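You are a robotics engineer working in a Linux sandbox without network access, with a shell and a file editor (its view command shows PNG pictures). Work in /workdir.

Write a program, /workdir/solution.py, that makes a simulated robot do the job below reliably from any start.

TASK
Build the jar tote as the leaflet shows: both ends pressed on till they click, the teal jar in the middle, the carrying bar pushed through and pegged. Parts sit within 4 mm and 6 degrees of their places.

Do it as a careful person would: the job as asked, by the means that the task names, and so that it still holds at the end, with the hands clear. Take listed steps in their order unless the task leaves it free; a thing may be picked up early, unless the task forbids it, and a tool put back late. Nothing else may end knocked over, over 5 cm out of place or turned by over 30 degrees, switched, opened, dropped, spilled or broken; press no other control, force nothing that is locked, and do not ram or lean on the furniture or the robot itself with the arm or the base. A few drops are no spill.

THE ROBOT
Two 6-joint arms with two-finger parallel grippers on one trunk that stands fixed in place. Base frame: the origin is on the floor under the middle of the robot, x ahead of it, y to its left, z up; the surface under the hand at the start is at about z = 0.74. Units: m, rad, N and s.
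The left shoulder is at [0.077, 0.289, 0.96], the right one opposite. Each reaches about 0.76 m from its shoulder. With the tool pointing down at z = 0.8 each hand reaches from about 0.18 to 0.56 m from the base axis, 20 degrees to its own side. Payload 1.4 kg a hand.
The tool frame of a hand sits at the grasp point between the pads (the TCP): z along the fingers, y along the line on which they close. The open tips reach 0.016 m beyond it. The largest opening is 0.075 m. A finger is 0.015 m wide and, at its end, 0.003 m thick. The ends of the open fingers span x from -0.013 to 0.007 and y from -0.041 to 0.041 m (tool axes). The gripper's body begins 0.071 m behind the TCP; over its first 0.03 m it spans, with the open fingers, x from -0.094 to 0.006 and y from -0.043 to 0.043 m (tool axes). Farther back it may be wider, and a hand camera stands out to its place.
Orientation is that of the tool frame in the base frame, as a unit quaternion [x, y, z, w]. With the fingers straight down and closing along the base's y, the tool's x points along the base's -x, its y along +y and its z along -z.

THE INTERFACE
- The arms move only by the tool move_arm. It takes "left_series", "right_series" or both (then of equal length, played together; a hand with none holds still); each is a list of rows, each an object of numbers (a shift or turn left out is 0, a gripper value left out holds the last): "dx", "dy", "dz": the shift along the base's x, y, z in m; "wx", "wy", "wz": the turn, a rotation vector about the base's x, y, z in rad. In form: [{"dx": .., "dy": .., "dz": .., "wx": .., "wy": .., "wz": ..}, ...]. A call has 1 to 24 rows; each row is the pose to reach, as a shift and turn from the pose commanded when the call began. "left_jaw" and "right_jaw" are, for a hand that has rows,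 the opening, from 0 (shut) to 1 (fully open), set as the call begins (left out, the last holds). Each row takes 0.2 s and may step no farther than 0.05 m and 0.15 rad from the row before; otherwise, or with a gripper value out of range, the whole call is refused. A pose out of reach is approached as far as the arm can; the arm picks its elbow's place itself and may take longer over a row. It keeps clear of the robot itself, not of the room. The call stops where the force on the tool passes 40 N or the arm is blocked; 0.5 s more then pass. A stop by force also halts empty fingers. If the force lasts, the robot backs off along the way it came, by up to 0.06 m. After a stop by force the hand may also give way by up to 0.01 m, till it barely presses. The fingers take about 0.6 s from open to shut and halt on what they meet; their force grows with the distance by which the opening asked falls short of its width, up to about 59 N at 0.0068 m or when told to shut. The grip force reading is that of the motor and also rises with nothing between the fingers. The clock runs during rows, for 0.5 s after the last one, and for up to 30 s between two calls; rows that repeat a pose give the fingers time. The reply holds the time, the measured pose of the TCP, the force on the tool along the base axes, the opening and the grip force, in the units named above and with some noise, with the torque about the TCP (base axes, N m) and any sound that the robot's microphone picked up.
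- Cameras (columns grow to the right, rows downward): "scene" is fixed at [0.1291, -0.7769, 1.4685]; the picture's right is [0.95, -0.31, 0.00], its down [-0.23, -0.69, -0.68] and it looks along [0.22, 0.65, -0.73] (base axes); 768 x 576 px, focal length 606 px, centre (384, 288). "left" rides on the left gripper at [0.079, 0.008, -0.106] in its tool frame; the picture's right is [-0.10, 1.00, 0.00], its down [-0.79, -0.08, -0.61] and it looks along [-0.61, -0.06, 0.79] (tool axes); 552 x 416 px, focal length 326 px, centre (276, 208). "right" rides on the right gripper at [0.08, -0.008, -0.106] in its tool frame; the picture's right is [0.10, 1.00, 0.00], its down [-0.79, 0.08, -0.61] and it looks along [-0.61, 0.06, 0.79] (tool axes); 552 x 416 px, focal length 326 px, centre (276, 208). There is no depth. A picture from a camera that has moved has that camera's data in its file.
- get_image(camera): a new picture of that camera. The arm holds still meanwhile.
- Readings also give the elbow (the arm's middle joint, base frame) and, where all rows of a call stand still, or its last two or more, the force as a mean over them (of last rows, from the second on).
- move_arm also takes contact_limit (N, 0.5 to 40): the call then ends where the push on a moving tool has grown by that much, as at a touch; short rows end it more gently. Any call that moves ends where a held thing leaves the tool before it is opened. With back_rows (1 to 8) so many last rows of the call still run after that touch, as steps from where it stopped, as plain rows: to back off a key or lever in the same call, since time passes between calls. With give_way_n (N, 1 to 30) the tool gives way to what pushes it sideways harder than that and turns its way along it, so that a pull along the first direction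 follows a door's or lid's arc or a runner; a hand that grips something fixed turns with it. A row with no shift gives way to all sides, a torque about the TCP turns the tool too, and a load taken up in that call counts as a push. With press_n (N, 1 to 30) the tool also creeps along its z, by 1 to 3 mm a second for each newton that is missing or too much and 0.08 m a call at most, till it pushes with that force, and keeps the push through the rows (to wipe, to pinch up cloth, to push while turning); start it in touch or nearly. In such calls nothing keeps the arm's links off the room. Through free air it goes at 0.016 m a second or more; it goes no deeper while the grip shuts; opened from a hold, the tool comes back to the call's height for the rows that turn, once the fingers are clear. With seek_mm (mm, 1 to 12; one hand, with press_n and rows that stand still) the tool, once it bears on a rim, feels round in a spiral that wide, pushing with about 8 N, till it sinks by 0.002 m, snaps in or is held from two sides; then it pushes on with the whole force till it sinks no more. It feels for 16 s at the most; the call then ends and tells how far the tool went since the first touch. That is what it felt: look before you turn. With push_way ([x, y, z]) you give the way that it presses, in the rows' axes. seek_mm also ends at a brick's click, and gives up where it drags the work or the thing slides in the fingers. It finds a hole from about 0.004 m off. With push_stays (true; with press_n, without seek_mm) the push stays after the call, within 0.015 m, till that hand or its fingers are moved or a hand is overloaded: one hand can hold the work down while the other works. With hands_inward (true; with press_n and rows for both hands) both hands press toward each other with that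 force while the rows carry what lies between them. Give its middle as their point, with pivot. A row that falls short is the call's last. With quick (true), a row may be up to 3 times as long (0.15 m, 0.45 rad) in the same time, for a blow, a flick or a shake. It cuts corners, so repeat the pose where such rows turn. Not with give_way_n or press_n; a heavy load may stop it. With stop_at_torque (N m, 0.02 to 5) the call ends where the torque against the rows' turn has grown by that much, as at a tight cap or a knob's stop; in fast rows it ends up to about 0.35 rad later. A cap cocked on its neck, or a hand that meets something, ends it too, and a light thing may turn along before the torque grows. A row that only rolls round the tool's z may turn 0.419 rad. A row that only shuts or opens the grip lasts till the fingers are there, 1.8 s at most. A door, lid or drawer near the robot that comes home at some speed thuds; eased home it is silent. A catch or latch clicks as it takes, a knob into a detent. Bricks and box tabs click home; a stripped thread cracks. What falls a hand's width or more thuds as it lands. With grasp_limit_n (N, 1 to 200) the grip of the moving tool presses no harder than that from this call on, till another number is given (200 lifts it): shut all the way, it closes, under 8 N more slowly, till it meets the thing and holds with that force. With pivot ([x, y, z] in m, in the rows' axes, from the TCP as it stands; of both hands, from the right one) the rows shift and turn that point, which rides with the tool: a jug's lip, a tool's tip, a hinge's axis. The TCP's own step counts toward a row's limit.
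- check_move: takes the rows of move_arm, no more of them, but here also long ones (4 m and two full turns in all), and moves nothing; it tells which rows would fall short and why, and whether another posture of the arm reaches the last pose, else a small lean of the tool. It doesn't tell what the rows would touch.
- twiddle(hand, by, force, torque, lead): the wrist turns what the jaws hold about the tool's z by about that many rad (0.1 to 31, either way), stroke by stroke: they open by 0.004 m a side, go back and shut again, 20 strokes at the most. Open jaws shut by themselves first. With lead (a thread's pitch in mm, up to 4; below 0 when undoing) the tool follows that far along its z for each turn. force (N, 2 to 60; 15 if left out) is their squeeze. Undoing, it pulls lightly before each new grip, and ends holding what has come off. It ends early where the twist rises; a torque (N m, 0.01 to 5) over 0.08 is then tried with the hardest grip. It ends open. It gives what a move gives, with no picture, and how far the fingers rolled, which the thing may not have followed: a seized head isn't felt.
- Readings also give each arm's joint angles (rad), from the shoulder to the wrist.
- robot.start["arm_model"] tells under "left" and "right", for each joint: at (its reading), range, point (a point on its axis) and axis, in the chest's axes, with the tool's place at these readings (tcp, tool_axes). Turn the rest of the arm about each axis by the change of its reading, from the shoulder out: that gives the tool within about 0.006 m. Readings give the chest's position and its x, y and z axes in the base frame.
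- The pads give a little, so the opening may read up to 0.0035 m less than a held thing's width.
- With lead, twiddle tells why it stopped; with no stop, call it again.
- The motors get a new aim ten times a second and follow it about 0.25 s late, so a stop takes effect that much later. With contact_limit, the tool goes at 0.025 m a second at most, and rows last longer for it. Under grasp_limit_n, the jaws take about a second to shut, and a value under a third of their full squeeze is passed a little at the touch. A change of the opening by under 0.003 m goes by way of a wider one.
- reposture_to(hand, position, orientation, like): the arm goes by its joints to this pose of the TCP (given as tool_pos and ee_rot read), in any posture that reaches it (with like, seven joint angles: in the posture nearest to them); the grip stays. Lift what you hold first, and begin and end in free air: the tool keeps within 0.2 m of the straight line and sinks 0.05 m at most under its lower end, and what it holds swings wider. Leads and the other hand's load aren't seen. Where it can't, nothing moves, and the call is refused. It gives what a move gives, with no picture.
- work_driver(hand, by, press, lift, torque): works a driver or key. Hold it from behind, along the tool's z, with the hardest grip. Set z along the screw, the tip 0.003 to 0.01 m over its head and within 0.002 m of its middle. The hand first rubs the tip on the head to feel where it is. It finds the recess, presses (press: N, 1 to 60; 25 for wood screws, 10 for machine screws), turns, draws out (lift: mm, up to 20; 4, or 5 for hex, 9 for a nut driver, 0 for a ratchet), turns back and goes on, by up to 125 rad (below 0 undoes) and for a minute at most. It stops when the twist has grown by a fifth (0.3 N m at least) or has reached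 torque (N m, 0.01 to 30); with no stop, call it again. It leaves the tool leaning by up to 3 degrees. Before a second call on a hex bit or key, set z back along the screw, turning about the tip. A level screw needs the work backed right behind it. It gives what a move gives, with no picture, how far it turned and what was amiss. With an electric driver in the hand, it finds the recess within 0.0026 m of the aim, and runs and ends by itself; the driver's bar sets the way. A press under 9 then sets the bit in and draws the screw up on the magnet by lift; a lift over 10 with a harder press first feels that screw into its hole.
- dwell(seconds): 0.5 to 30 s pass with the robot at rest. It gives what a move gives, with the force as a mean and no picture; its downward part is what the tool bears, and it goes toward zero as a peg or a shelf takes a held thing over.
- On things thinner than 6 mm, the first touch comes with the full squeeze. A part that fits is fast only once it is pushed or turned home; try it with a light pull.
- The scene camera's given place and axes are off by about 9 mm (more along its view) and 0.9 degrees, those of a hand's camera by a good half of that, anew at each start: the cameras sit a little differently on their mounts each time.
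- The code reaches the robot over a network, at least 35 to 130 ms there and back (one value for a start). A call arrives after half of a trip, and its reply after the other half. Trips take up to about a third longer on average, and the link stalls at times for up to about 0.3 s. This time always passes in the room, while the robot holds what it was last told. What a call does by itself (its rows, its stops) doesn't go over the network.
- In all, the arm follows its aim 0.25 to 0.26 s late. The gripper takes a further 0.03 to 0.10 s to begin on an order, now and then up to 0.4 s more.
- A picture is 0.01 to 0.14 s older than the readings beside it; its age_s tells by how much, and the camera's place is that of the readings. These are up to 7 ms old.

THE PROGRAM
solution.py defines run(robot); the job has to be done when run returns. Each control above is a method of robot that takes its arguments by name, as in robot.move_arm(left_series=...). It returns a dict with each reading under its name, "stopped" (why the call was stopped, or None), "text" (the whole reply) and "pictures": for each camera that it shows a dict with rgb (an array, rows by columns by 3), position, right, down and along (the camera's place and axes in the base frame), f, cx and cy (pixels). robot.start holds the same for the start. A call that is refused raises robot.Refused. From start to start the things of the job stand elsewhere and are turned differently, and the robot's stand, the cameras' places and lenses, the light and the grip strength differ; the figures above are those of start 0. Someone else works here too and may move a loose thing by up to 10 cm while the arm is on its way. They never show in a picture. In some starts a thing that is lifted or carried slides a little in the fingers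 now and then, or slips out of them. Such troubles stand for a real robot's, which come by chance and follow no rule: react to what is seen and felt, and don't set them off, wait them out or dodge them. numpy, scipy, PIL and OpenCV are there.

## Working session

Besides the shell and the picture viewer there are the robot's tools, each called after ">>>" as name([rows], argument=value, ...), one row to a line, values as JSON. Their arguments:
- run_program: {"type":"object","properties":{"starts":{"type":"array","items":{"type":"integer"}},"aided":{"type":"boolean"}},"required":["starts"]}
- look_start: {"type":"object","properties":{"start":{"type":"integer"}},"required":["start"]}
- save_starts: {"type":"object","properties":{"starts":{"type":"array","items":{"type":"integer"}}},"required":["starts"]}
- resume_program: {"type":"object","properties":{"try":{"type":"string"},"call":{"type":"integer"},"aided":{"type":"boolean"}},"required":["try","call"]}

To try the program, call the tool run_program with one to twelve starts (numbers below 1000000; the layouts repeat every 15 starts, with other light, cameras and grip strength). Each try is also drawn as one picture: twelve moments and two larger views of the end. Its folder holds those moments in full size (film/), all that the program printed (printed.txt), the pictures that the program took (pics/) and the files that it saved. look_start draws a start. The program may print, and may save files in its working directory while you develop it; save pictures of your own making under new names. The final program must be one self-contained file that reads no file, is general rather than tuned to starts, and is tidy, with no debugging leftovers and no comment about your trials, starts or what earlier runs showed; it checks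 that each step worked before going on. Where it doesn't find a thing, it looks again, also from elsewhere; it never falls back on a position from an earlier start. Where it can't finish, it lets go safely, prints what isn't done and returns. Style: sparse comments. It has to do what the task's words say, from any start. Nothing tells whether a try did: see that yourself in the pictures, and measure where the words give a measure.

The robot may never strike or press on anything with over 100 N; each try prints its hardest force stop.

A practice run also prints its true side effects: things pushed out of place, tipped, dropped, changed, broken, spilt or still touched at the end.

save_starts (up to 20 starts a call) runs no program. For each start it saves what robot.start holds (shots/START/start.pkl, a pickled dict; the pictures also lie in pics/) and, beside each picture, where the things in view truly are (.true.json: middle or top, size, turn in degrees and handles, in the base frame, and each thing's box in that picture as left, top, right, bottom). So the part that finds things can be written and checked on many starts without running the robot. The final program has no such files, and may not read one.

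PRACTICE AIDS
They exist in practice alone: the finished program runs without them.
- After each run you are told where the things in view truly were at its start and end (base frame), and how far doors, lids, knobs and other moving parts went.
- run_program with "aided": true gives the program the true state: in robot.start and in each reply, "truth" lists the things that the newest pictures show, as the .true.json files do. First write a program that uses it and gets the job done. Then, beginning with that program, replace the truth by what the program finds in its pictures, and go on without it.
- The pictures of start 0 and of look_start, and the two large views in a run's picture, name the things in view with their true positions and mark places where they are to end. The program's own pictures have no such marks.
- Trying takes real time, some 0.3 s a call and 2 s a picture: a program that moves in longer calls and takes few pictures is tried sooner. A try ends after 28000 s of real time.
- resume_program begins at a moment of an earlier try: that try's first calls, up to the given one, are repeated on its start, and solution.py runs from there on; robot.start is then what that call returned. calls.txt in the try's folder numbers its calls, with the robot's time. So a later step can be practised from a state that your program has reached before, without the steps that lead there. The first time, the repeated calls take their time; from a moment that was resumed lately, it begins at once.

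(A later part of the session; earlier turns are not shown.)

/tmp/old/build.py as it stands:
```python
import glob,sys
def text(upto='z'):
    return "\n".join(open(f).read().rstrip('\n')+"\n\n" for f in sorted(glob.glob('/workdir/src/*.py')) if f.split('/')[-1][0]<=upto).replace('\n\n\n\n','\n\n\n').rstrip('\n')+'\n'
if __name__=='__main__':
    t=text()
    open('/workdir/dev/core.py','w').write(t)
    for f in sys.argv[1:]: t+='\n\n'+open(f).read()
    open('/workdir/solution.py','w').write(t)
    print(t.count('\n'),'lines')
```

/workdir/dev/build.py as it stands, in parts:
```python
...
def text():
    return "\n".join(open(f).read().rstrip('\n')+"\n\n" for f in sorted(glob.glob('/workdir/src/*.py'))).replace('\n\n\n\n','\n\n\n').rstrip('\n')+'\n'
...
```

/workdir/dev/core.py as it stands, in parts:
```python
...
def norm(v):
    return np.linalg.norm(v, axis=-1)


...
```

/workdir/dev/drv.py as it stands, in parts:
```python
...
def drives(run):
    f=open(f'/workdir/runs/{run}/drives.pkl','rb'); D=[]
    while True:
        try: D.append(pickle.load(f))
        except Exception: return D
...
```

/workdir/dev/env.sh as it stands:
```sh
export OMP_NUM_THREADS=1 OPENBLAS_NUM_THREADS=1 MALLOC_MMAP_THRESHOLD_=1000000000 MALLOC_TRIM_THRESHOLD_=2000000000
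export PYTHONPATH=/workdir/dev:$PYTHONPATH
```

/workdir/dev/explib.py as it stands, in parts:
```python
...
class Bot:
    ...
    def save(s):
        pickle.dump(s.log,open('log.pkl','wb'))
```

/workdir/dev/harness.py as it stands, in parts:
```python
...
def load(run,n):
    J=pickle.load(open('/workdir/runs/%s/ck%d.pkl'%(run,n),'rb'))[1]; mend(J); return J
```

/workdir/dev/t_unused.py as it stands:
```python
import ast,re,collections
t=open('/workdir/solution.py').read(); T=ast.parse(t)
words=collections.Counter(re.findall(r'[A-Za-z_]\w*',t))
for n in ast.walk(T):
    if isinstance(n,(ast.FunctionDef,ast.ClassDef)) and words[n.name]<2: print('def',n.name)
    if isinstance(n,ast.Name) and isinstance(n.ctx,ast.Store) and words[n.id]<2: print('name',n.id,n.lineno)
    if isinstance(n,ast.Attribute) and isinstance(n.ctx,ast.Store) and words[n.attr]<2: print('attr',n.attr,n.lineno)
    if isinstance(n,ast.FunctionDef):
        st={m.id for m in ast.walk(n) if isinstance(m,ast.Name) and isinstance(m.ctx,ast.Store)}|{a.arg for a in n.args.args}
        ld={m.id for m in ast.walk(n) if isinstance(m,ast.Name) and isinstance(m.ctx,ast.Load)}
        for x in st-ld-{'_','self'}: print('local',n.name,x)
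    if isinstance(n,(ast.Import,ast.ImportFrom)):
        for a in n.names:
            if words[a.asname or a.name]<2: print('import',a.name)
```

```bash
cd /workdir/dev; . ./env.sh; python - <<'E'
import pickle,numpy as np
np.set_printoptions(precision=0,suppress=True,linewidth=200)
f=open('/workdir/runs/071_start430/drives.pkl','rb')
while 1:
    try: d=pickle.load(f)
    except EOFError: break
    if d['n']>=119 or 72<=d['n']<=82: print(d['n'],d['h'],d['free'],d['held'],'aim-read',(d['aim']-d['read'])*1000,'miss',(d['path'][-1]-d['q'])*1000,d['F'])
E
tail -12 ../runs/071_start430/live.txt | cut -c1-200
```

```text
72 right True None aim-read [ 37.   9. -21. -63.  85. -27.] miss [  7.  -4.  -3. -27.  47.  -5.] [-4.5, -9.7, -2.2]
73 right True None aim-read [ 35.  11. -27. -60.  90. -25.] miss [  4.  -1.  -8. -23.  51.  -3.] [-4.2, -9.1, -2.7]
74 right True None aim-read [ 37.   9. -27. -63.  92. -20.] miss [  5.  -3.  -7. -26.  49.   3.] [-3.7, -9.9, -3.0]
75 right True None aim-read [ 38.   7. -27. -63.  92. -17.] miss [  4.  -5.  -6. -26.  47.   5.] [-4.4, -9.9, -2.9]
76 left False end aim-read [-27.  44.  15.  24.  29.  -4.] miss [-19.   6.  -9. -11.   9.   2.] [-3.5, 9.4, 5.8]
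77 left False end aim-read [-28.  71.  16.  75.  60.   7.] miss [-25.   3.  -7. -15.  10.   4.] [-2.3, 10.4, 7.1]
78 left False end aim-read [-27.  97.  39. 124.  83.  11.] miss [-24.   0.  -3. -23.   9.  10.] [-3.8, 10.9, 11.5]
79 left False end aim-read [-26. 115.  66. 163. 107.  16.] miss [-23.  -4.   5. -40.   9.  16.] [-3.4, 9.7, 16.5]
80 left False end aim-read [-7. -2. -8.  7. 12.  1.] miss [-3.  5. -2. 19. 18. -0.] [-3.4, 5.9, -0.9]
82 left True None aim-read [ -7. -51. -39. -54. -22.  12.] miss [-13. -26. -24. -52.  -8.  15.] [-0.9, 3.3, -7.1]
119 left False end aim-read [-7. 34. 19. -2. 13. -8.] miss [-7.  7. -2.  1.  3. -3.] [0.5, 1.5, 4.4]
120 left False end aim-read [-16.  46.  15.  23.  39.  -7.] miss [-13.  -2.   0.   2.  -2.  -1.] [-2.1, 3.5, 5.8]
121 left False end aim-read [-14.  36.  36.  39.  34.  -8.] miss [-11.  -2.  -4.   4.  -9.  -1.] [3.5, 0.9, 8.9]
123 left False end aim-read [ -1.  -5.  -5.  -4.   0. -10.] miss [ 0.  5. -2.  4.  3. -8.] [0.0, 1.4, 1.2]
125 left True None aim-read [  5. -25. -13.  -4.  -5.  -4.] miss [-4.  9.  5.  5. -5.  5.] [-0.6, 0.4, -1.4]
129 left True None aim-read [  2.  -3. -10.   7.  16.   7.] miss [ -4.  28. -35.  23.  28.   4.] [1.8, -0.5, 1.0]
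131 right True None aim-read [-13.  -6.   9.  -8.  -2.  15.] miss [-15.  18.  -4.  28. -26.  20.] [1.8, -0.5, 2.3]
[118 t220 c16] crowd 0.02996 0.02157
[119 t222 c16]    press 4 [[-1.1, 1.8, 2.7], [-1.4, 1.8, 2.8]] tilt [ 0.1 -0.3  0.5] sd 0.72  F [0.5 1.5 4.4]
[120 t223 c16]    press 8 [[-4.8, 4.0, -0.6], [-5.4, 4.0, -0.6]] tilt [0.1 0.1 0.8] sd 0.85  F [-2.1  3.5  5.8]
[121 t224 c16]    >>  snap 
[121 t224 c16]    press 12 [[-6.5, 3.6, -2.2], [-7.0, 3.6, -2.1]] tilt [0.1 0.5 0.8] sd 0.95  F [3.5 0.9 8.9]
[122 t225 c16]    >> SHORT ['left hand out of reach, approached as far as the arm can: row 2 (row 2: the arm would meet the other arm; short by 0.005 m and 0.017 rad)']
[122 t225 c16] HALT left [-19.1  11.7 -28.5   5.1   4.6  -0.7]
[126 t231 c16] look left flo+*1.00/0.8/191 sla+1.00/0.9/127 sla+0.95/0.4/32 sla+1.01/0.7/104 bar+0.92/0.5/64 end+*0.97/1.0/229
[127 t231 c16] look right flo+*1.01/0.6/132 end?*
[127 t231 c16] left [-0.1  0.1 -0.   0.  -0.   0.1] 0 True
[127 t231 c16] == checkpoint 3
[131 t243 c16] UNDONE ['lower slat', 'lower slat', 'upper slat', 'upper slat', 'jar', 'teal jar', 'jar', "bar's first end", 'peg', 'peg'] troubles 0 MB 156
```

```bash
cd /workdir/dev; . ./env.sh; cp x_main_068.py x_main.py; echo '{"430":["slat",0,1]}' > plan.json; echo /workdir/runs/071_start430/ck127.pkl > resume.txt; ls ../runs/071_start430/*.pkl; sed -n 125,129p ../runs/071_start430/calls.txt; python build.py
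```

```text
../runs/071_start430/ck127.pkl
../runs/071_start430/ck27.pkl
../runs/071_start430/ck43.pkl
../runs/071_start430/ck84.pkl
../runs/071_start430/ck98.pkl
../runs/071_start430/drives.pkl
../runs/071_start430/looks.pkl
125 231.0 s move_arm
126 231.1 s get_image
127 231.3 s get_image
128 236.0 s move_arm
129 237.0 s move_arm
2817 lines
```

>>> resume_program(try="071_start430", call=127)

```text
start 430: the program ran to its end; ended at 305 s after 37 calls; force stops 0; side effects: none; picture: runs/072_start430/film.png
truly, at the start (base frame, m): tote floor middle [0.422, -0.079, 0.751], turned -91.0 degrees; turned peg middle [0.296, -0.146, 0.766], turned 76.0 degrees; turned peg middle [0.299, -0.476, 0.766], turned -126.0 degrees; side slat middle [0.552, -0.05, 0.754], turned 93.0 degrees; side slat middle [0.616, -0.087, 0.754], turned -95.0 degrees; side slat middle [0.287, 0.134, 0.754], turned -93.0 degrees; side slat middle [0.354, 0.225, 0.754], turned -87.0 degrees; painted jar middle [0.57, -0.322, 0.77], turned 25.0 degrees; painted jar middle [0.34, -0.313, 0.77], turned 63.0 degrees; painted jar middle [0.452, -0.367, 0.77], turned -31.0 degrees; carrying bar middle [0.505, -0.246, 0.748], turned 1.0 degrees; tote end middle [0.524, 0.238, 0.833], turned -62.0 degrees; tote end middle [0.557, 0.176, 0.833], turned -62.0 degrees; slotted stand middle [0.54, 0.207, 0.758], turned -62.0 degrees; peg block middle [0.345, -0.405, 0.754], turned -90.0 degrees
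truly, at the end (base frame, m): tote floor middle [0.435, -0.062, 0.751], turned -89.0 degrees; turned peg middle [0.296, -0.146, 0.766], turned 76.0 degrees; turned peg middle [0.299, -0.476, 0.766], turned -126.0 degrees; side slat middle [0.552, -0.05, 0.754], turned 93.0 degrees; side slat middle [0.616, -0.087, 0.754], turned -95.0 degrees; side slat middle [0.392, -0.063, 0.78], turned -89.0 degrees; side slat middle [0.354, 0.225, 0.754], turned -87.0 degrees; painted jar middle [0.57, -0.322, 0.77], turned 25.0 degrees; painted jar middle [0.34, -0.313, 0.77], turned 63.0 degrees; painted jar middle [0.452, -0.367, 0.77], turned -31.0 degrees; carrying bar middle [0.505, -0.246, 0.748], turned 1.0 degrees; tote end middle [0.437, -0.177, 0.838], turned -89.0 degrees; tote end middle [0.433, 0.053, 0.838], turned -88.0 degrees; peg block middle [0.345, -0.405, 0.754], turned -90.0 degrees; small pink t-shirt middle [0.422, -0.606, 0.766]; slotted stand middle [0.54, 0.207, 0.758], turned -62.0 degrees
164 UNDONE ['lower slat', 'upper slat', 'upper slat', 'jar', 'teal jar', 'jar', "bar's first end", 'p troubles 0 MB 124
```

```bash
cd /workdir/runs; grep -E "crowd|>>|HALT|MAKE|plan|snap|left \[|TROUBLE|CRASH|rest|after" 072_start430/live.txt | cut -c1-260
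```

```text
[127 t231 c1] MAKE ROOM [True, False]
[129 t238 c4] plan slat 0.4904 left [-45.   0.  14.] [ 0.17  0.   -0.98] tip 0
[162 t297 c8] left [-0.1 -0.   0.   0.3 -0.  -0. ] 0 True
```

```bash
cd /workdir/dev; . ./env.sh; echo '{}' > plan.json; python build.py final; cd ..; python dev/t_unused.py; awk 'length>130' solution.py; grep -nE "trace|\.tell|open\(|pickle|truth|/workdir|\.score" solution.py; grep -n "^import\|^from" solution.py; diff final_061.py solution.py | wc -l; cp solution.py final_073.py; cp -r src src_073
```

```text
2791 lines
705:        if np.trace(squares @ scope) > 2 ** 2:
1277:        return np.sqrt(np.trace(across @ self.belief.spread(thing, camera) @ across.T))
1575:            held, fixed = (self.telling(watcher.camera, T @ watcher.camera.place, each, [thing]) for each in (thing, base))
2:import functools
3:import itertools
4:import re
5:from collections import namedtuple
6:from contextlib import suppress
8:import cv2
9:import numpy as np
10:from scipy.sparse.csgraph import dijkstra
11:from scipy.spatial import ConvexHull, KDTree
12:from scipy.spatial.distance import cdist
13:from scipy.spatial.transform import Rotation
47
```

>>> run_program(starts=[442,443,444,445,446,447,448,449,450,451,452,453])

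```text
start 442: the program ran to its end; ended at 962 s after 469 calls; force stops 0; side effects: none; picture: runs/073_start442/film.png
truly, at the start (base frame, m): tote floor middle [0.368, 0.015, 0.751], turned -88.0 degrees; turned peg middle [0.39, -0.306, 0.766], turned 72.0 degrees; turned peg middle [0.213, -0.256, 0.766], turned 147.0 degrees; side slat middle [0.591, -0.016, 0.754], turned -82.0 degrees; side slat middle [0.527, 0.064, 0.754], turned -83.0 degrees; side slat middle [0.246, 0.156, 0.754], turned -94.0 degrees; side slat middle [0.305, 0.392, 0.754], turned 98.0 degrees; painted jar middle [0.535, -0.219, 0.77], turned 97.0 degrees; painted jar middle [0.28, -0.214, 0.77], turned -10.0 degrees; painted jar middle [0.444, -0.239, 0.77], turned -130.0 degrees; carrying bar middle [0.398, -0.147, 0.748], turned 0.0 degrees; tote end middle [0.427, 0.333, 0.833], turned -79.0 degrees; tote end middle [0.441, 0.264, 0.833], turned -79.0 degrees; slotted stand middle [0.434, 0.299, 0.758], turned -79.0 degrees; peg block middle [0.295, -0.305, 0.754], turned -90.0 degrees; leaflet middle [0.729, 0.033, 0.873], turned -90.0 degrees
truly, at the end (base frame, m): tote floor middle [0.368, 0.015, 0.751], turned -88.0 degrees; turned peg middle [0.364, 0.145, 0.91], turned 37.0 degrees; side slat middle [0.325, 0.014, 0.808], turned -88.0 degrees; side slat middle [0.411, 0.017, 0.808], turned -88.0 degrees; side slat middle [0.41, 0.017, 0.78], turned -88.0 degrees; side slat middle [0.325, 0.012, 0.78], turned -88.0 degrees; painted jar middle [0.369, -0.053, 0.782], turned -80.0 degrees; painted jar middle [0.367, 0.014, 0.782], turned -54.0 degrees; painted jar middle [0.365, 0.084, 0.782], turned -1.0 degrees; carrying bar middle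 [0.368, 0.015, 0.897], turned -88.0 degrees; tote end middle [0.364, 0.13, 0.838], turned 92.0 degrees; tote end middle [0.372, -0.1, 0.838], turned -88.0 degrees; small pink t-shirt middle [0.372, -0.506, 0.766]; slotted stand middle [0.434, 0.299, 0.758], turned -79.0 degrees; peg block middle [0.295, -0.305, 0.754], turned -90.0 degrees
The tote is built.

start 443: the program ran to its end; ended at 933 s after 480 calls; force stops 0; side effects: none; picture: runs/073_start443/film.png
truly, at the start (base frame, m): tote floor middle [0.434, -0.069, 0.751], turned -87.0 degrees; turned peg middle [0.262, -0.386, 0.766], turned 23.0 degrees; turned peg middle [0.313, -0.175, 0.766], turned 57.0 degrees; side slat middle [0.542, -0.076, 0.754], turned 90.0 degrees; side slat middle [0.605, -0.067, 0.754], turned -87.0 degrees; side slat middle [0.276, 0.215, 0.754], turned -89.0 degrees; side slat middle [0.5, 0.33, 0.754], turned -177.0 degrees; painted jar middle [0.508, -0.329, 0.77], turned 102.0 degrees; painted jar middle [0.285, -0.311, 0.77], turned -35.0 degrees; painted jar middle [0.37, -0.313, 0.77], turned -27.0 degrees; carrying bar middle [0.45, -0.245, 0.748], turned 0.0 degrees; tote end middle [0.531, 0.201, 0.833], turned -106.0 degrees; tote end middle [0.512, 0.134, 0.833], turned -106.0 degrees; slotted stand middle [0.521, 0.168, 0.758], turned -106.0 degrees; peg block middle [0.345, -0.405, 0.754], turned -90.0 degrees
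truly, at the end (base frame, m): tote floor middle [0.434, -0.069, 0.751], turned -87.0 degrees; turned peg middle [0.44, -0.2, 0.91], turned -163.0 degrees; turned peg middle [0.428, 0.062, 0.91], turned 65.0 degrees; side slat middle [0.391, -0.071, 0.808], turned 93.0 degrees; side slat middle [0.391, -0.071, 0.78], turned 93.0 degrees; painted jar middle [0.431, -0.001, 0.782], turned -131.0 degrees; painted jar middle [0.432, -0.068, 0.782], turned -101.0 degrees; carrying bar middle [0.434, -0.069, 0.897], turned -87.0 degrees; tote end middle [0.428, 0.046, 0.838], turned -87.0 degrees; tote end middle [0.44, -0.184, 0.838], turned -87.0 degrees; peg block middle [0.345, -0.405, 0.754], turned -90.0 degrees; small pink t-shirt middle [0.422, -0.606, 0.766]; slotted stand middle [0.52, 0.165, 0.758], turned -106.0 degrees
Setback: the teal jar is not where it was.
The tote is built.

start 444: the program ran to its end; ended at 948 s after 477 calls; force stops 0; side effects: none; picture: runs/073_start444/film.png
truly, at the start (base frame, m): tote floor middle [0.425, -0.077, 0.751], turned -125.0 degrees; turned peg middle [0.326, -0.49, 0.766], turned 66.0 degrees; turned peg middle [0.485, -0.491, 0.766], turned -12.0 degrees; side slat middle [0.514, 0.097, 0.754], turned 3.0 degrees; side slat middle [0.595, -0.083, 0.754], turned -80.0 degrees; side slat middle [0.404, 0.278, 0.754], turned 83.0 degrees; side slat middle [0.324, 0.222, 0.754], turned -94.0 degrees; painted jar middle [0.562, -0.339, 0.77], turned 12.0 degrees; painted jar middle [0.333, -0.335, 0.77], turned 10.0 degrees; painted jar middle [0.453, -0.31, 0.77], turned 18.0 degrees; carrying bar middle [0.454, -0.244, 0.748], turned -1.0 degrees; tote end middle [0.535, 0.275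, 0.833], turned -69.0 degrees; tote end middle [0.56, 0.209, 0.833], turned -69.0 degrees; peg block middle [0.345, -0.405, 0.754], turned -90.0 degrees; small pink t-shirt middle [0.422, -0.606, 0.766]; slotted stand middle [0.547, 0.242, 0.758], turned -69.0 degrees
truly, at the end (base frame, m): tote floor middle [0.425, -0.077, 0.751], turned -125.0 degrees; turned peg middle [0.5, 0.031, 0.91], turned -176.0 degrees; turned peg middle [0.349, -0.184, 0.91], turned 134.0 degrees; side slat middle [0.46, -0.101, 0.808], turned 55.0 degrees; side slat middle [0.459, -0.102, 0.78], turned -125.0 degrees; side slat middle [0.389, -0.051, 0.808], turned -125.0 degrees; side slat middle [0.389, -0.052, 0.78], turned -125.0 degrees; painted jar middle [0.425, -0.076, 0.782], turned 46.0 degrees; painted jar middle [0.463, -0.019, 0.782], turned 114.0 degrees; carrying bar middle [0.425, -0.077, 0.897], turned -125.0 degrees; tote end middle [0.491, 0.018, 0.838], turned -125.0 degrees; tote end middle [0.359, -0.171, 0.838], turned -126.0 degrees; peg block middle [0.345, -0.405, 0.754], turned -90.0 degrees; small pink t-shirt middle [0.422, -0.606, 0.766]; slotted stand middle [0.547, 0.243, 0.758], turned -69.0 degrees
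The tote is built.

start 445: the program ran to its end; ended at 854 s after 440 calls; force stops 0; side effects: none; picture: runs/073_start445/film.png
truly, at the start (base frame, m): tote floor middle [0.422, -0.079, 0.751], turned -91.0 degrees; turned peg middle [0.296, -0.146, 0.766], turned 76.0 degrees; turned peg middle [0.299, -0.476, 0.766], turned -126.0 degrees; side slat middle [0.552, -0.05, 0.754], turned 93.0 degrees; side slat middle [0.616, -0.087, 0.754], turned -95.0 degrees; side slat middle [0.287, 0.134, 0.754], turned -93.0 degrees; side slat middle [0.354, 0.225, 0.754], turned -87.0 degrees; painted jar middle [0.57, -0.322, 0.77], turned 25.0 degrees; painted jar middle [0.34, -0.313, 0.77], turned 63.0 degrees; painted jar middle [0.452, -0.367, 0.77], turned -31.0 degrees; carrying bar middle [0.505, -0.246, 0.748], turned 1.0 degrees; tote end middle [0.524, 0.238, 0.833], turned -62.0 degrees; tote end middle [0.557, 0.176, 0.833], turned -62.0 degrees; slotted stand middle [0.54, 0.207, 0.758], turned -62.0 degrees; peg block middle [0.345, -0.405, 0.754], turned -90.0 degrees
truly, at the end (base frame, m): tote floor middle [0.422, -0.077, 0.751], turned -91.0 degrees; turned peg middle [0.425, 0.054, 0.91], turned 86.0 degrees; turned peg middle [0.421, -0.209, 0.91], turned -59.0 degrees; side slat middle [0.465, -0.077, 0.808], turned 89.0 degrees; side slat middle [0.378, -0.076, 0.808], turned -91.0 degrees; side slat middle [0.465, -0.077, 0.78], turned -91.0 degrees; side slat middle [0.379, -0.076, 0.78], turned -91.0 degrees; painted jar middle [0.423, -0.009, 0.782], turned 179.0 degrees; painted jar middle [0.422, -0.076, 0.782], turned 87.0 degrees; painted jar middle [0.42, -0.143, 0.782], turned 171.0 degrees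; carrying bar middle [0.423, -0.078, 0.897], turned -91.0 degrees; tote end middle [0.42, -0.192, 0.838], turned -91.0 degrees; tote end middle [0.424, 0.038, 0.838], turned -91.0 degrees; peg block middle [0.345, -0.405, 0.754], turned -90.0 degrees; small pink t-shirt middle [0.422, -0.606, 0.766]
The tote is built.

start 446: the program ran to its end; ended at 895 s after 457 calls; force stops 0; side effects: none; picture: runs/073_start446/film.png
truly, at the start (base frame, m): tote floor middle [0.401, 0.033, 0.751], turned -97.0 degrees; turned peg middle [0.248, -0.145, 0.766], turned 28.0 degrees; turned peg middle [0.233, -0.411, 0.766], turned 166.0 degrees; side slat middle [0.414, -0.141, 0.754], turned 0.0 degrees; side slat middle [0.562, 0.055, 0.754], turned -79.0 degrees; side slat middle [0.382, 0.306, 0.754], turned 111.0 degrees; side slat middle [0.253, 0.121, 0.754], turned -85.0 degrees; painted jar middle [0.44, -0.263, 0.77], turned -113.0 degrees; painted jar middle [0.249, -0.286, 0.77], turned 173.0 degrees; painted jar middle [0.347, -0.263, 0.77], turned -135.0 degrees; carrying bar middle [0.4, -0.195, 0.748], turned 0.0 degrees; tote end middle [0.518, 0.308, 0.833], turned -84.0 degrees; tote end middle [0.525, 0.238, 0.833], turned -84.0 degrees; slotted stand middle [0.521, 0.273, 0.758], turned -84.0 degrees; peg block middle [0.295, -0.355, 0.754], turned -90.0 degrees; leaflet middle [0.713, -0.032, 0.873], turned -91.0 degrees
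truly, at the end (base frame, m): tote floor middle [0.401, 0.033, 0.751], turned -97.0 degrees; turned peg middle [0.417, 0.163, 0.91], turned 41.0 degrees; turned peg middle [0.386, -0.098, 0.91], turned -11.0 degrees; side slat middle [0.358, 0.038, 0.808], turned 83.0 degrees; side slat middle [0.444, 0.028, 0.808], turned -97.0 degrees; side slat middle [0.443, 0.028, 0.78], turned 83.0 degrees; side slat middle [0.358, 0.037, 0.78], turned -97.0 degrees; painted jar middle [0.409, 0.1, 0.782], turned 26.0 degrees; painted jar middle [0.401, 0.032, 0.782], turned 116.0 degrees; painted jar middle [0.392, -0.036, 0.782], turned 52.0 degrees; carrying bar middle [0.401, 0.032, 0.897], turned -97.0 degrees; tote end middle [0.415, 0.147, 0.838], turned -97.0 degrees; tote end middle [0.387, -0.082, 0.838], turned -97.0 degrees; peg block middle [0.295, -0.355, 0.754], turned -90.0 degrees; small pink t-shirt middle [0.372, -0.556, 0.766]; slotted stand middle [0.521, 0.273, 0.758], turned -84.0 degrees
The tote is built.

start 447: the program ran to its end; ended at 1204 s after 605 calls; force stops 0; side effects: none; picture: runs/073_start447/film.png
truly, at the start (base frame, m): tote floor middle [0.319, 0.024, 0.751], turned -113.0 degrees; turned peg middle [0.283, -0.411, 0.766], turned 26.0 degrees; turned peg middle [0.278, -0.313, 0.766], turned -93.0 degrees; side slat middle [0.476, 0.023, 0.754], turned -79.0 degrees; side slat middle [0.586, 0.013, 0.754], turned -89.0 degrees; side slat middle [0.27, 0.322, 0.754], turned 87.0 degrees; side slat middle [0.456, 0.37, 0.754], turned -180.0 degrees; painted jar middle [0.49, -0.283, 0.77], turned -35.0 degrees; painted jar middle [0.283, -0.261, 0.77], turned -168.0 degrees; painted jar middle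 [0.374, -0.267, 0.77], turned -22.0 degrees; carrying bar middle [0.376, -0.147, 0.748], turned -2.0 degrees; tote end middle [0.411, 0.289, 0.833], turned -88.0 degrees; tote end middle [0.414, 0.219, 0.833], turned -88.0 degrees; slotted stand middle [0.413, 0.254, 0.758], turned -88.0 degrees; peg block middle [0.295, -0.355, 0.754], turned -90.0 degrees; leaflet middle [0.711, -0.024, 0.873], turned -89.0 degrees
truly, at the end (base frame, m): tote floor middle [0.309, 0.051, 0.751], turned -112.0 degrees; turned peg middle [0.259, -0.07, 0.91], turned 180.0 degrees; turned peg middle [0.36, 0.172, 0.91], turned -102.0 degrees; side slat middle [0.269, 0.068, 0.808], turned -112.0 degrees; side slat middle [0.349, 0.035, 0.808], turned -112.0 degrees; side slat middle [0.269, 0.067, 0.78], turned -112.0 degrees; side slat middle [0.349, 0.035, 0.78], turned 68.0 degrees; painted jar middle [0.335, 0.114, 0.782], turned 103.0 degrees; painted jar middle [0.31, 0.051, 0.782], turned -30.0 degrees; painted jar middle [0.284, -0.011, 0.782], turned 145.0 degrees; carrying bar middle [0.309, 0.051, 0.897], turned -112.0 degrees; tote end middle [0.265, -0.055, 0.838], turned -112.0 degrees; tote end middle [0.353, 0.158, 0.838], turned 68.0 degrees; slotted stand middle [0.413, 0.254, 0.758], turned -88.0 degrees; peg block middle [0.295, -0.355, 0.754], turned -90.0 degrees; small pink t-shirt middle [0.372, -0.556, 0.766]
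Setback: the left arm was stopped: stopped in row 12 (left hand): the held thing left the tool; the commanded pose is now the measured one.
Setback: something is in the bar's first end's way.
Setback: the bar's first end cannot be seen going in.
Setback: the bar's first end cannot be seen going in.
Setback: the bar is not where it was.
Setback: the bar is not where it was.
The tote is built.

start 448: the program ran to its end; ended at 929 s after 478 calls; force stops 0; side effects: none; picture: runs/073_start448/film.png
truly, at the start (base frame, m): tote floor middle [0.414, -0.052, 0.751], turned -96.0 degrees; turned peg middle [0.318, -0.104, 0.766], turned 61.0 degrees; turned peg middle [0.269, -0.244, 0.766], turned -54.0 degrees; side slat middle [0.512, -0.026, 0.754], turned 93.0 degrees; side slat middle [0.594, 0.042, 0.754], turned -80.0 degrees; side slat middle [0.311, 0.169, 0.754], turned 93.0 degrees; side slat middle [0.367, 0.233, 0.754], turned -85.0 degrees; painted jar middle [0.524, -0.309, 0.77], turned 27.0 degrees; painted jar middle [0.32, -0.307, 0.77], turned 12.0 degrees; painted jar middle [0.417, -0.315, 0.77], turned 2.0 degrees; carrying bar middle [0.461, -0.239, 0.748], turned -4.0 degrees; tote end middle [0.48, 0.252, 0.833], turned -96.0 degrees; tote end middle [0.473, 0.182, 0.833], turned -96.0 degrees; slotted stand middle [0.477, 0.217, 0.758], turned -96.0 degrees; peg block middle [0.345, -0.405, 0.754], turned -90.0 degrees
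truly, at the end (base frame, m): tote floor middle [0.413, -0.052, 0.751], turned -96.0 degrees; turned peg middle [0.399, -0.182, 0.91], turned 86.0 degrees; turned peg middle [0.427, 0.078, 0.91], turned -68.0 degrees; side slat middle [0.455, -0.056, 0.78], turned 84.0 degrees; side slat middle [0.455, -0.056, 0.808], turned -96.0 degrees; side slat middle [0.37, -0.047, 0.78], turned 84.0 degrees; side slat middle [0.37, -0.047, 0.808], turned -96.0 degrees; painted jar middle [0.419, 0.015, 0.782], turned 144.0 degrees; painted jar middle [0.413, -0.052, 0.782], turned -7.0 degrees; painted jar middle [0.405, -0.12, 0.782], turned -171.0 degrees; carrying bar middle [0.413, -0.052, 0.897], turned -96.0 degrees; tote end middle [0.424, 0.062, 0.838], turned -96.0 degrees; tote end middle [0.401, -0.166, 0.838], turned -96.0 degrees; peg block middle [0.345, -0.405, 0.754], turned -90.0 degrees; slotted stand middle [0.476, 0.215, 0.758], turned -96.0 degrees; small pink t-shirt middle [0.422, -0.606, 0.766]
Setback: the bar is not where it was.
The tote is built.

start 449: the program ran to its end; ended at 932 s after 463 calls; force stops 0; side effects: none; picture: runs/073_start449/film.png
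truly, at the start (base frame, m): tote floor middle [0.422, -0.08, 0.751], turned -90.0 degrees; turned peg middle [0.35, -0.337, 0.766], turned 25.0 degrees; turned peg middle [0.399, -0.284, 0.766], turned 71.0 degrees; side slat middle [0.304, -0.05, 0.754], turned 91.0 degrees; side slat middle [0.522, -0.068, 0.754], turned -82.0 degrees; side slat middle [0.302, 0.252, 0.754], turned -94.0 degrees; side slat middle [0.443, 0.25, 0.754], turned 100.0 degrees; painted jar middle [0.544, -0.342, 0.77], turned 20.0 degrees; painted jar middle [0.296, -0.294, 0.77], turned -91.0 degrees; painted jar middle [0.462, -0.36, 0.77], turned -34.0 degrees; carrying bar middle [0.45, -0.245, 0.748], turned 0.0 degrees; tote end middle [0.567, 0.265, 0.833], turned -86.0 degrees; tote end middle [0.572, 0.195, 0.833], turned -86.0 degrees; peg block middle [0.345, -0.405, 0.754], turned -90.0 degrees; leaflet middle [0.714, -0.1, 0.873], turned -89.0 degrees; slotted stand middle [0.57, 0.23, 0.758], turned -86.0 degrees
truly, at the end (base frame, m): tote floor middle [0.421, -0.078, 0.751], turned -90.0 degrees; turned peg middle [0.42, 0.053, 0.91], turned -7.0 degrees; turned peg middle [0.421, -0.21, 0.91], turned 144.0 degrees; side slat middle [0.464, -0.078, 0.78], turned 90.0 degrees; side slat middle [0.464, -0.078, 0.808], turned 90.0 degrees; side slat middle [0.378, -0.079, 0.78], turned 90.0 degrees; side slat middle [0.378, -0.079, 0.808], turned 90.0 degrees; painted jar middle [0.42, -0.011, 0.782], turned -164.0 degrees; painted jar middle [0.42, -0.079, 0.782], turned -57.0 degrees; painted jar middle [0.42, -0.147, 0.782], turned 171.0 degrees; carrying bar middle [0.42, -0.078, 0.897], turned -90.0 degrees; tote end middle [0.421, 0.037, 0.838], turned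 -90.0 degrees; tote end middle [0.422, -0.193, 0.838], turned -90.0 degrees; peg block middle [0.345, -0.405, 0.754], turned -90.0 degrees; small pink t-shirt middle [0.422, -0.606, 0.766]; slotted stand middle [0.569, 0.23, 0.758], turned -86.0 degrees
Setback: the right arm was stopped: out of reach.
The tote is built.

start 450: the program ran to its end; ended at 854 s after 427 calls; force stops 0; side effects: none; picture: runs/073_start450/film.png
truly, at the start (base frame, m): tote floor middle [0.384, -0.024, 0.751], turned -91.0 degrees; turned peg middle [0.24, -0.507, 0.766], turned 113.0 degrees; turned peg middle [0.31, -0.492, 0.766], turned 152.0 degrees; side slat middle [0.481, -0.038, 0.754], turned -93.0 degrees; side slat middle [0.293, 0.004, 0.754], turned -90.0 degrees; side slat middle [0.237, 0.205, 0.754], turned -94.0 degrees; side slat middle [0.396, 0.268, 0.754], turned 96.0 degrees; painted jar middle [0.447, -0.324, 0.77], turned -41.0 degrees; painted jar middle [0.257, -0.313, 0.77], turned 3.0 degrees; painted jar middle [0.33, -0.315, 0.77], turned -101.0 degrees; carrying bar middle [0.402, -0.235, 0.748], turned -5.0 degrees; tote end middle [0.519, 0.258, 0.833], turned -99.0 degrees; tote end middle [0.508, 0.189, 0.833], turned -99.0 degrees; slotted stand middle [0.513, 0.224, 0.758], turned -99.0 degrees; peg block middle [0.295, -0.405, 0.754], turned -90.0 degrees; leaflet middle [0.713, 0.013, 0.873], turned -87.0 degrees
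truly, at the end (base frame, m): tote floor middle [0.384, -0.024, 0.751], turned -91.0 degrees; turned peg middle [0.387, 0.107, 0.91], turned -25.0 degrees; turned peg middle [0.382, -0.155, 0.91], turned -145.0 degrees; side slat middle [0.427, -0.024, 0.808], turned -91.0 degrees; side slat middle [0.341, -0.022, 0.78], turned -91.0 degrees; side slat middle [0.427, -0.025, 0.78], turned -91.0 degrees; side slat middle [0.341, -0.024, 0.808], turned -91.0 degrees; painted jar middle [0.386, 0.046, 0.782], turned 98.0 degrees; painted jar middle [0.384, -0.022, 0.782], turned -30.0 degrees; painted jar middle [0.383, -0.091, 0.782], turned 95.0 degrees; carrying bar middle [0.384, -0.023, 0.897], turned -91.0 degrees; tote end middle [0.385, 0.091, 0.838], turned -91.0 degrees; tote end middle [0.382, -0.139, 0.838], turned -91.0 degrees; peg block middle [0.295, -0.405, 0.754], turned -90.0 degrees; small pink t-shirt middle [0.372, -0.606, 0.766]; slotted stand middle [0.513, 0.224, 0.758], turned -99.0 degrees
The tote is built.

start 451: the program ran to its end; ended at 975 s after 498 calls; force stops 0; side effects: none; picture: runs/073_start451/film.png
truly, at the start (base frame, m): tote floor middle [0.439, -0.076, 0.751], turned -82.0 degrees; turned peg middle [0.328, -0.275, 0.766], turned 73.0 degrees; turned peg middle [0.282, -0.466, 0.766], turned -100.0 degrees; side slat middle [0.576, -0.059, 0.754], turned -89.0 degrees; side slat middle [0.62, -0.039, 0.754], turned -92.0 degrees; side slat middle [0.294, 0.154, 0.754], turned 87.0 degrees; side slat middle [0.353, 0.271, 0.754], turned 94.0 degrees; painted jar middle [0.592, -0.336, 0.77], turned 25.0 degrees; painted jar middle [0.329, -0.33, 0.77], turned 2.0 degrees; painted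 jar middle [0.484, -0.337, 0.77], turned 36.0 degrees; carrying bar middle [0.463, -0.24, 0.748], turned 1.0 degrees; tote end middle [0.517, 0.255, 0.833], turned -53.0 degrees; tote end middle [0.559, 0.199, 0.833], turned -53.0 degrees; peg block middle [0.345, -0.405, 0.754], turned -90.0 degrees; small pink t-shirt middle [0.422, -0.606, 0.766]; slotted stand middle [0.538, 0.227, 0.758], turned -53.0 degrees
truly, at the end (base frame, m): tote floor middle [0.438, -0.075, 0.751], turned -82.0 degrees; turned peg middle [0.422, 0.055, 0.91], turned 88.0 degrees; turned peg middle [0.455, -0.206, 0.91], turned 86.0 degrees; side slat middle [0.481, -0.069, 0.808], turned -82.0 degrees; side slat middle [0.395, -0.08, 0.808], turned -82.0 degrees; side slat middle [0.481, -0.069, 0.78], turned 98.0 degrees; side slat middle [0.396, -0.081, 0.78], turned -82.0 degrees; painted jar middle [0.448, -0.143, 0.782], turned 4.0 degrees; painted jar middle [0.437, -0.075, 0.782], turned 31.0 degrees; painted jar middle [0.428, -0.008, 0.782], turned 178.0 degrees; carrying bar middle [0.438, -0.076, 0.897], turned -83.0 degrees; tote end middle [0.454, -0.189, 0.838], turned -82.0 degrees; tote end middle [0.423, 0.039, 0.838], turned -82.0 degrees; peg block middle [0.345, -0.405, 0.754], turned -90.0 degrees; small pink t-shirt middle [0.422, -0.606, 0.766]; slotted stand middle [0.537, 0.228, 0.758], turned -53.0 degrees
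The tote is built.

start 452: the program ran to its end; ended at 977 s after 490 calls; force stops 0; side effects: none; picture: runs/073_start452/film.png
truly, at the start (base frame, m): tote floor middle [0.411, -0.065, 0.751], turned -98.0 degrees; turned peg middle [0.264, -0.322, 0.766], turned 137.0 degrees; turned peg middle [0.299, -0.486, 0.766], turned 41.0 degrees; side slat middle [0.526, -0.049, 0.754], turned -81.0 degrees; side slat middle [0.597, -0.046, 0.754], turned -86.0 degrees; side slat middle [0.279, 0.177, 0.754], turned -92.0 degrees; side slat middle [0.421, 0.22, 0.754], turned -83.0 degrees; painted jar middle [0.506, -0.341, 0.77], turned 32.0 degrees; painted jar middle [0.321, -0.298, 0.77], turned 6.0 degrees; painted jar middle [0.421, -0.304, 0.77], turned -2.0 degrees; carrying bar middle [0.464, -0.24, 0.748], turned 0.0 degrees; tote end middle [0.53, 0.246, 0.833], turned -72.0 degrees; tote end middle [0.552, 0.179, 0.833], turned -72.0 degrees; slotted stand middle [0.541, 0.213, 0.758], turned -72.0 degrees; peg block middle [0.345, -0.405, 0.754], turned -90.0 degrees
truly, at the end (base frame, m): tote floor middle [0.411, -0.065, 0.751], turned -98.0 degrees; turned peg middle [0.428, 0.065, 0.91], turned 122.0 degrees; turned peg middle [0.392, -0.194, 0.91], turned 94.0 degrees; side slat middle [0.454, -0.071, 0.78], turned -98.0 degrees; side slat middle [0.454, -0.07, 0.808], turned -98.0 degrees; side slat middle [0.368, -0.059, 0.78], turned -98.0 degrees; side slat middle [0.368, -0.059, 0.808], turned -98.0 degrees; painted jar middle [0.402, -0.131, 0.782], turned -134.0 degrees; painted jar middle [0.411, -0.065, 0.782], turned -98.0 degrees; painted jar middle [0.421, 0.003, 0.782], turned 112.0 degrees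; carrying bar middle [0.41, -0.065, 0.897], turned -98.0 degrees; tote end middle [0.427, 0.049, 0.838], turned -98.0 degrees; tote end middle [0.395, -0.179, 0.838], turned -98.0 degrees; peg block middle [0.345, -0.405, 0.754], turned -90.0 degrees; small pink t-shirt middle [0.422, -0.606, 0.766]; slotted stand middle [0.54, 0.213, 0.758], turned -72.0 degrees
The tote is built.

start 453: the program ran to its end; ended at 954 s after 494 calls; force stops 0; side effects: none; picture: runs/073_start453/film.png
truly, at the start (base frame, m): tote floor middle [0.454, -0.069, 0.751], turned -87.0 degrees; turned peg middle [0.329, -0.458, 0.766], turned 49.0 degrees; turned peg middle [0.348, -0.393, 0.772], turned 9.0 degrees; side slat middle [0.555, -0.078, 0.754], turned -86.0 degrees; side slat middle [0.599, -0.042, 0.754], turned -87.0 degrees; side slat middle [0.326, 0.135, 0.754], turned 102.0 degrees; side slat middle [0.532, 0.343, 0.754], turned -14.0 degrees; painted jar middle [0.561, -0.305, 0.77], turned 49.0 degrees; painted jar middle [0.331, -0.308, 0.77], turned -32.0 degrees; painted jar middle [0.445, -0.321, 0.77], turned 31.0 degrees; carrying bar middle [0.418, -0.243, 0.748], turned 1.0 degrees; tote end middle [0.555, 0.226, 0.833], turned -107.0 degrees; tote end middle [0.534, 0.16, 0.833], turned -107.0 degrees; slotted stand middle [0.545, 0.193, 0.758], turned -107.0 degrees; peg block middle [0.322, -0.397, 0.754], turned -81.0 degrees; leaflet middle [0.741, -0.157, 0.873], turned -87.0 degrees
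truly, at the end (base frame, m): tote floor middle [0.452, -0.068, 0.751], turned -87.0 degrees; turned peg middle [0.447, 0.063, 0.91], turned -161.0 degrees; turned peg middle [0.456, -0.198, 0.91], turned 60.0 degrees; side slat middle [0.409, -0.07, 0.808], turned -87.0 degrees; side slat middle [0.494, -0.065, 0.808], turned -87.0 degrees; side slat middle [0.494, -0.065, 0.78], turned 93.0 degrees; side slat middle [0.409, -0.07, 0.78], turned -87.0 degrees; painted jar middle [0.449, 0.0, 0.782], turned 159.0 degrees; painted jar middle [0.451, -0.066, 0.782], turned 2.0 degrees; painted jar middle [0.455, -0.135, 0.782], turned -127.0 degrees; carrying bar middle [0.452, -0.067, 0.897], turned 92.0 degrees; tote end middle [0.447, 0.047, 0.838], turned -87.0 degrees; tote end middle [0.457, -0.183, 0.838], turned -88.0 degrees; peg block middle [0.32, -0.395, 0.754], turned -78.0 degrees; small pink t-shirt middle [0.422, -0.606, 0.766]; slotted stand middle [0.544, 0.191, 0.758], turned -107.0 degrees
The tote is built.
```

```bash
cd /workdir/dev; cat > mid.py <<'E'
import sys,glob,os,json
import numpy as np
from PIL import Image, ImageDraw
F={442:(.368,.015),443:(.434,-.069),444:(.425,-.077),445:(.422,-.077),446:(.401,.033),447:(.309,.051),448:(.413,-.052),449:(.421,-.078),450:(.384,-.024),451:(.438,-.075),452:(.411,-.065),453:(.452,-.068)}
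W,H=414,312; cols=4; per=2
ims=[]
for s in map(int,sys.argv[2:]):
    ps=sorted(glob.glob(f'/workdir/runs/073_start{s}/pics/*.png'),key=lambda p:int(os.path.basename(p).split('_')[0]))
    ps=[p for p in ps[int(len(ps)*0.74):] if 'scene' not in p]; sc=[]
    for p in ps:
        j=json.load(open(p[:-3]+'json')); ok=0
        for dy in (-.07,0,.07):
            d=np.array([F[s][0],F[s][1]+dy,0.8])-j['position']; X=np.array([d@j[k] for k in ('right','down','along')])
            u,v=X[:2]/X[2]*j['f']+(276,208); ok+=X[2]>0 and 10<u<542 and 15<v<200
        d=np.array([*F[s],0.8])-j['position']
        sc.append(ok-d[2]/np.linalg.norm(d)*3)
    o=np.argsort(sc)[::-1]; pick=[o[0],next(i for i in o if abs(sc[i]-sc[o[0]])>0.01)]
    for i in sorted(pick):
        p=ps[i]; im=Image.open(p).convert('RGB').resize((W,H)); ImageDraw.Draw(im).text((4,4),f'{s} '+os.path.basename(p),fill=(255,0,0)); ims.append(im)
rows=(len(ims)+cols-1)//cols
M=Image.new('RGB',(W*cols,H*rows))
for i,im in enumerate(ims): M.paste(im,((i%cols)*W,(i//cols)*H))
M.save(sys.argv[1])
E
python mid.py m1.png 442 443 444 445 446 447; python mid.py m2.png 448 449 450 451 452 453
```

```text
(no output)
```

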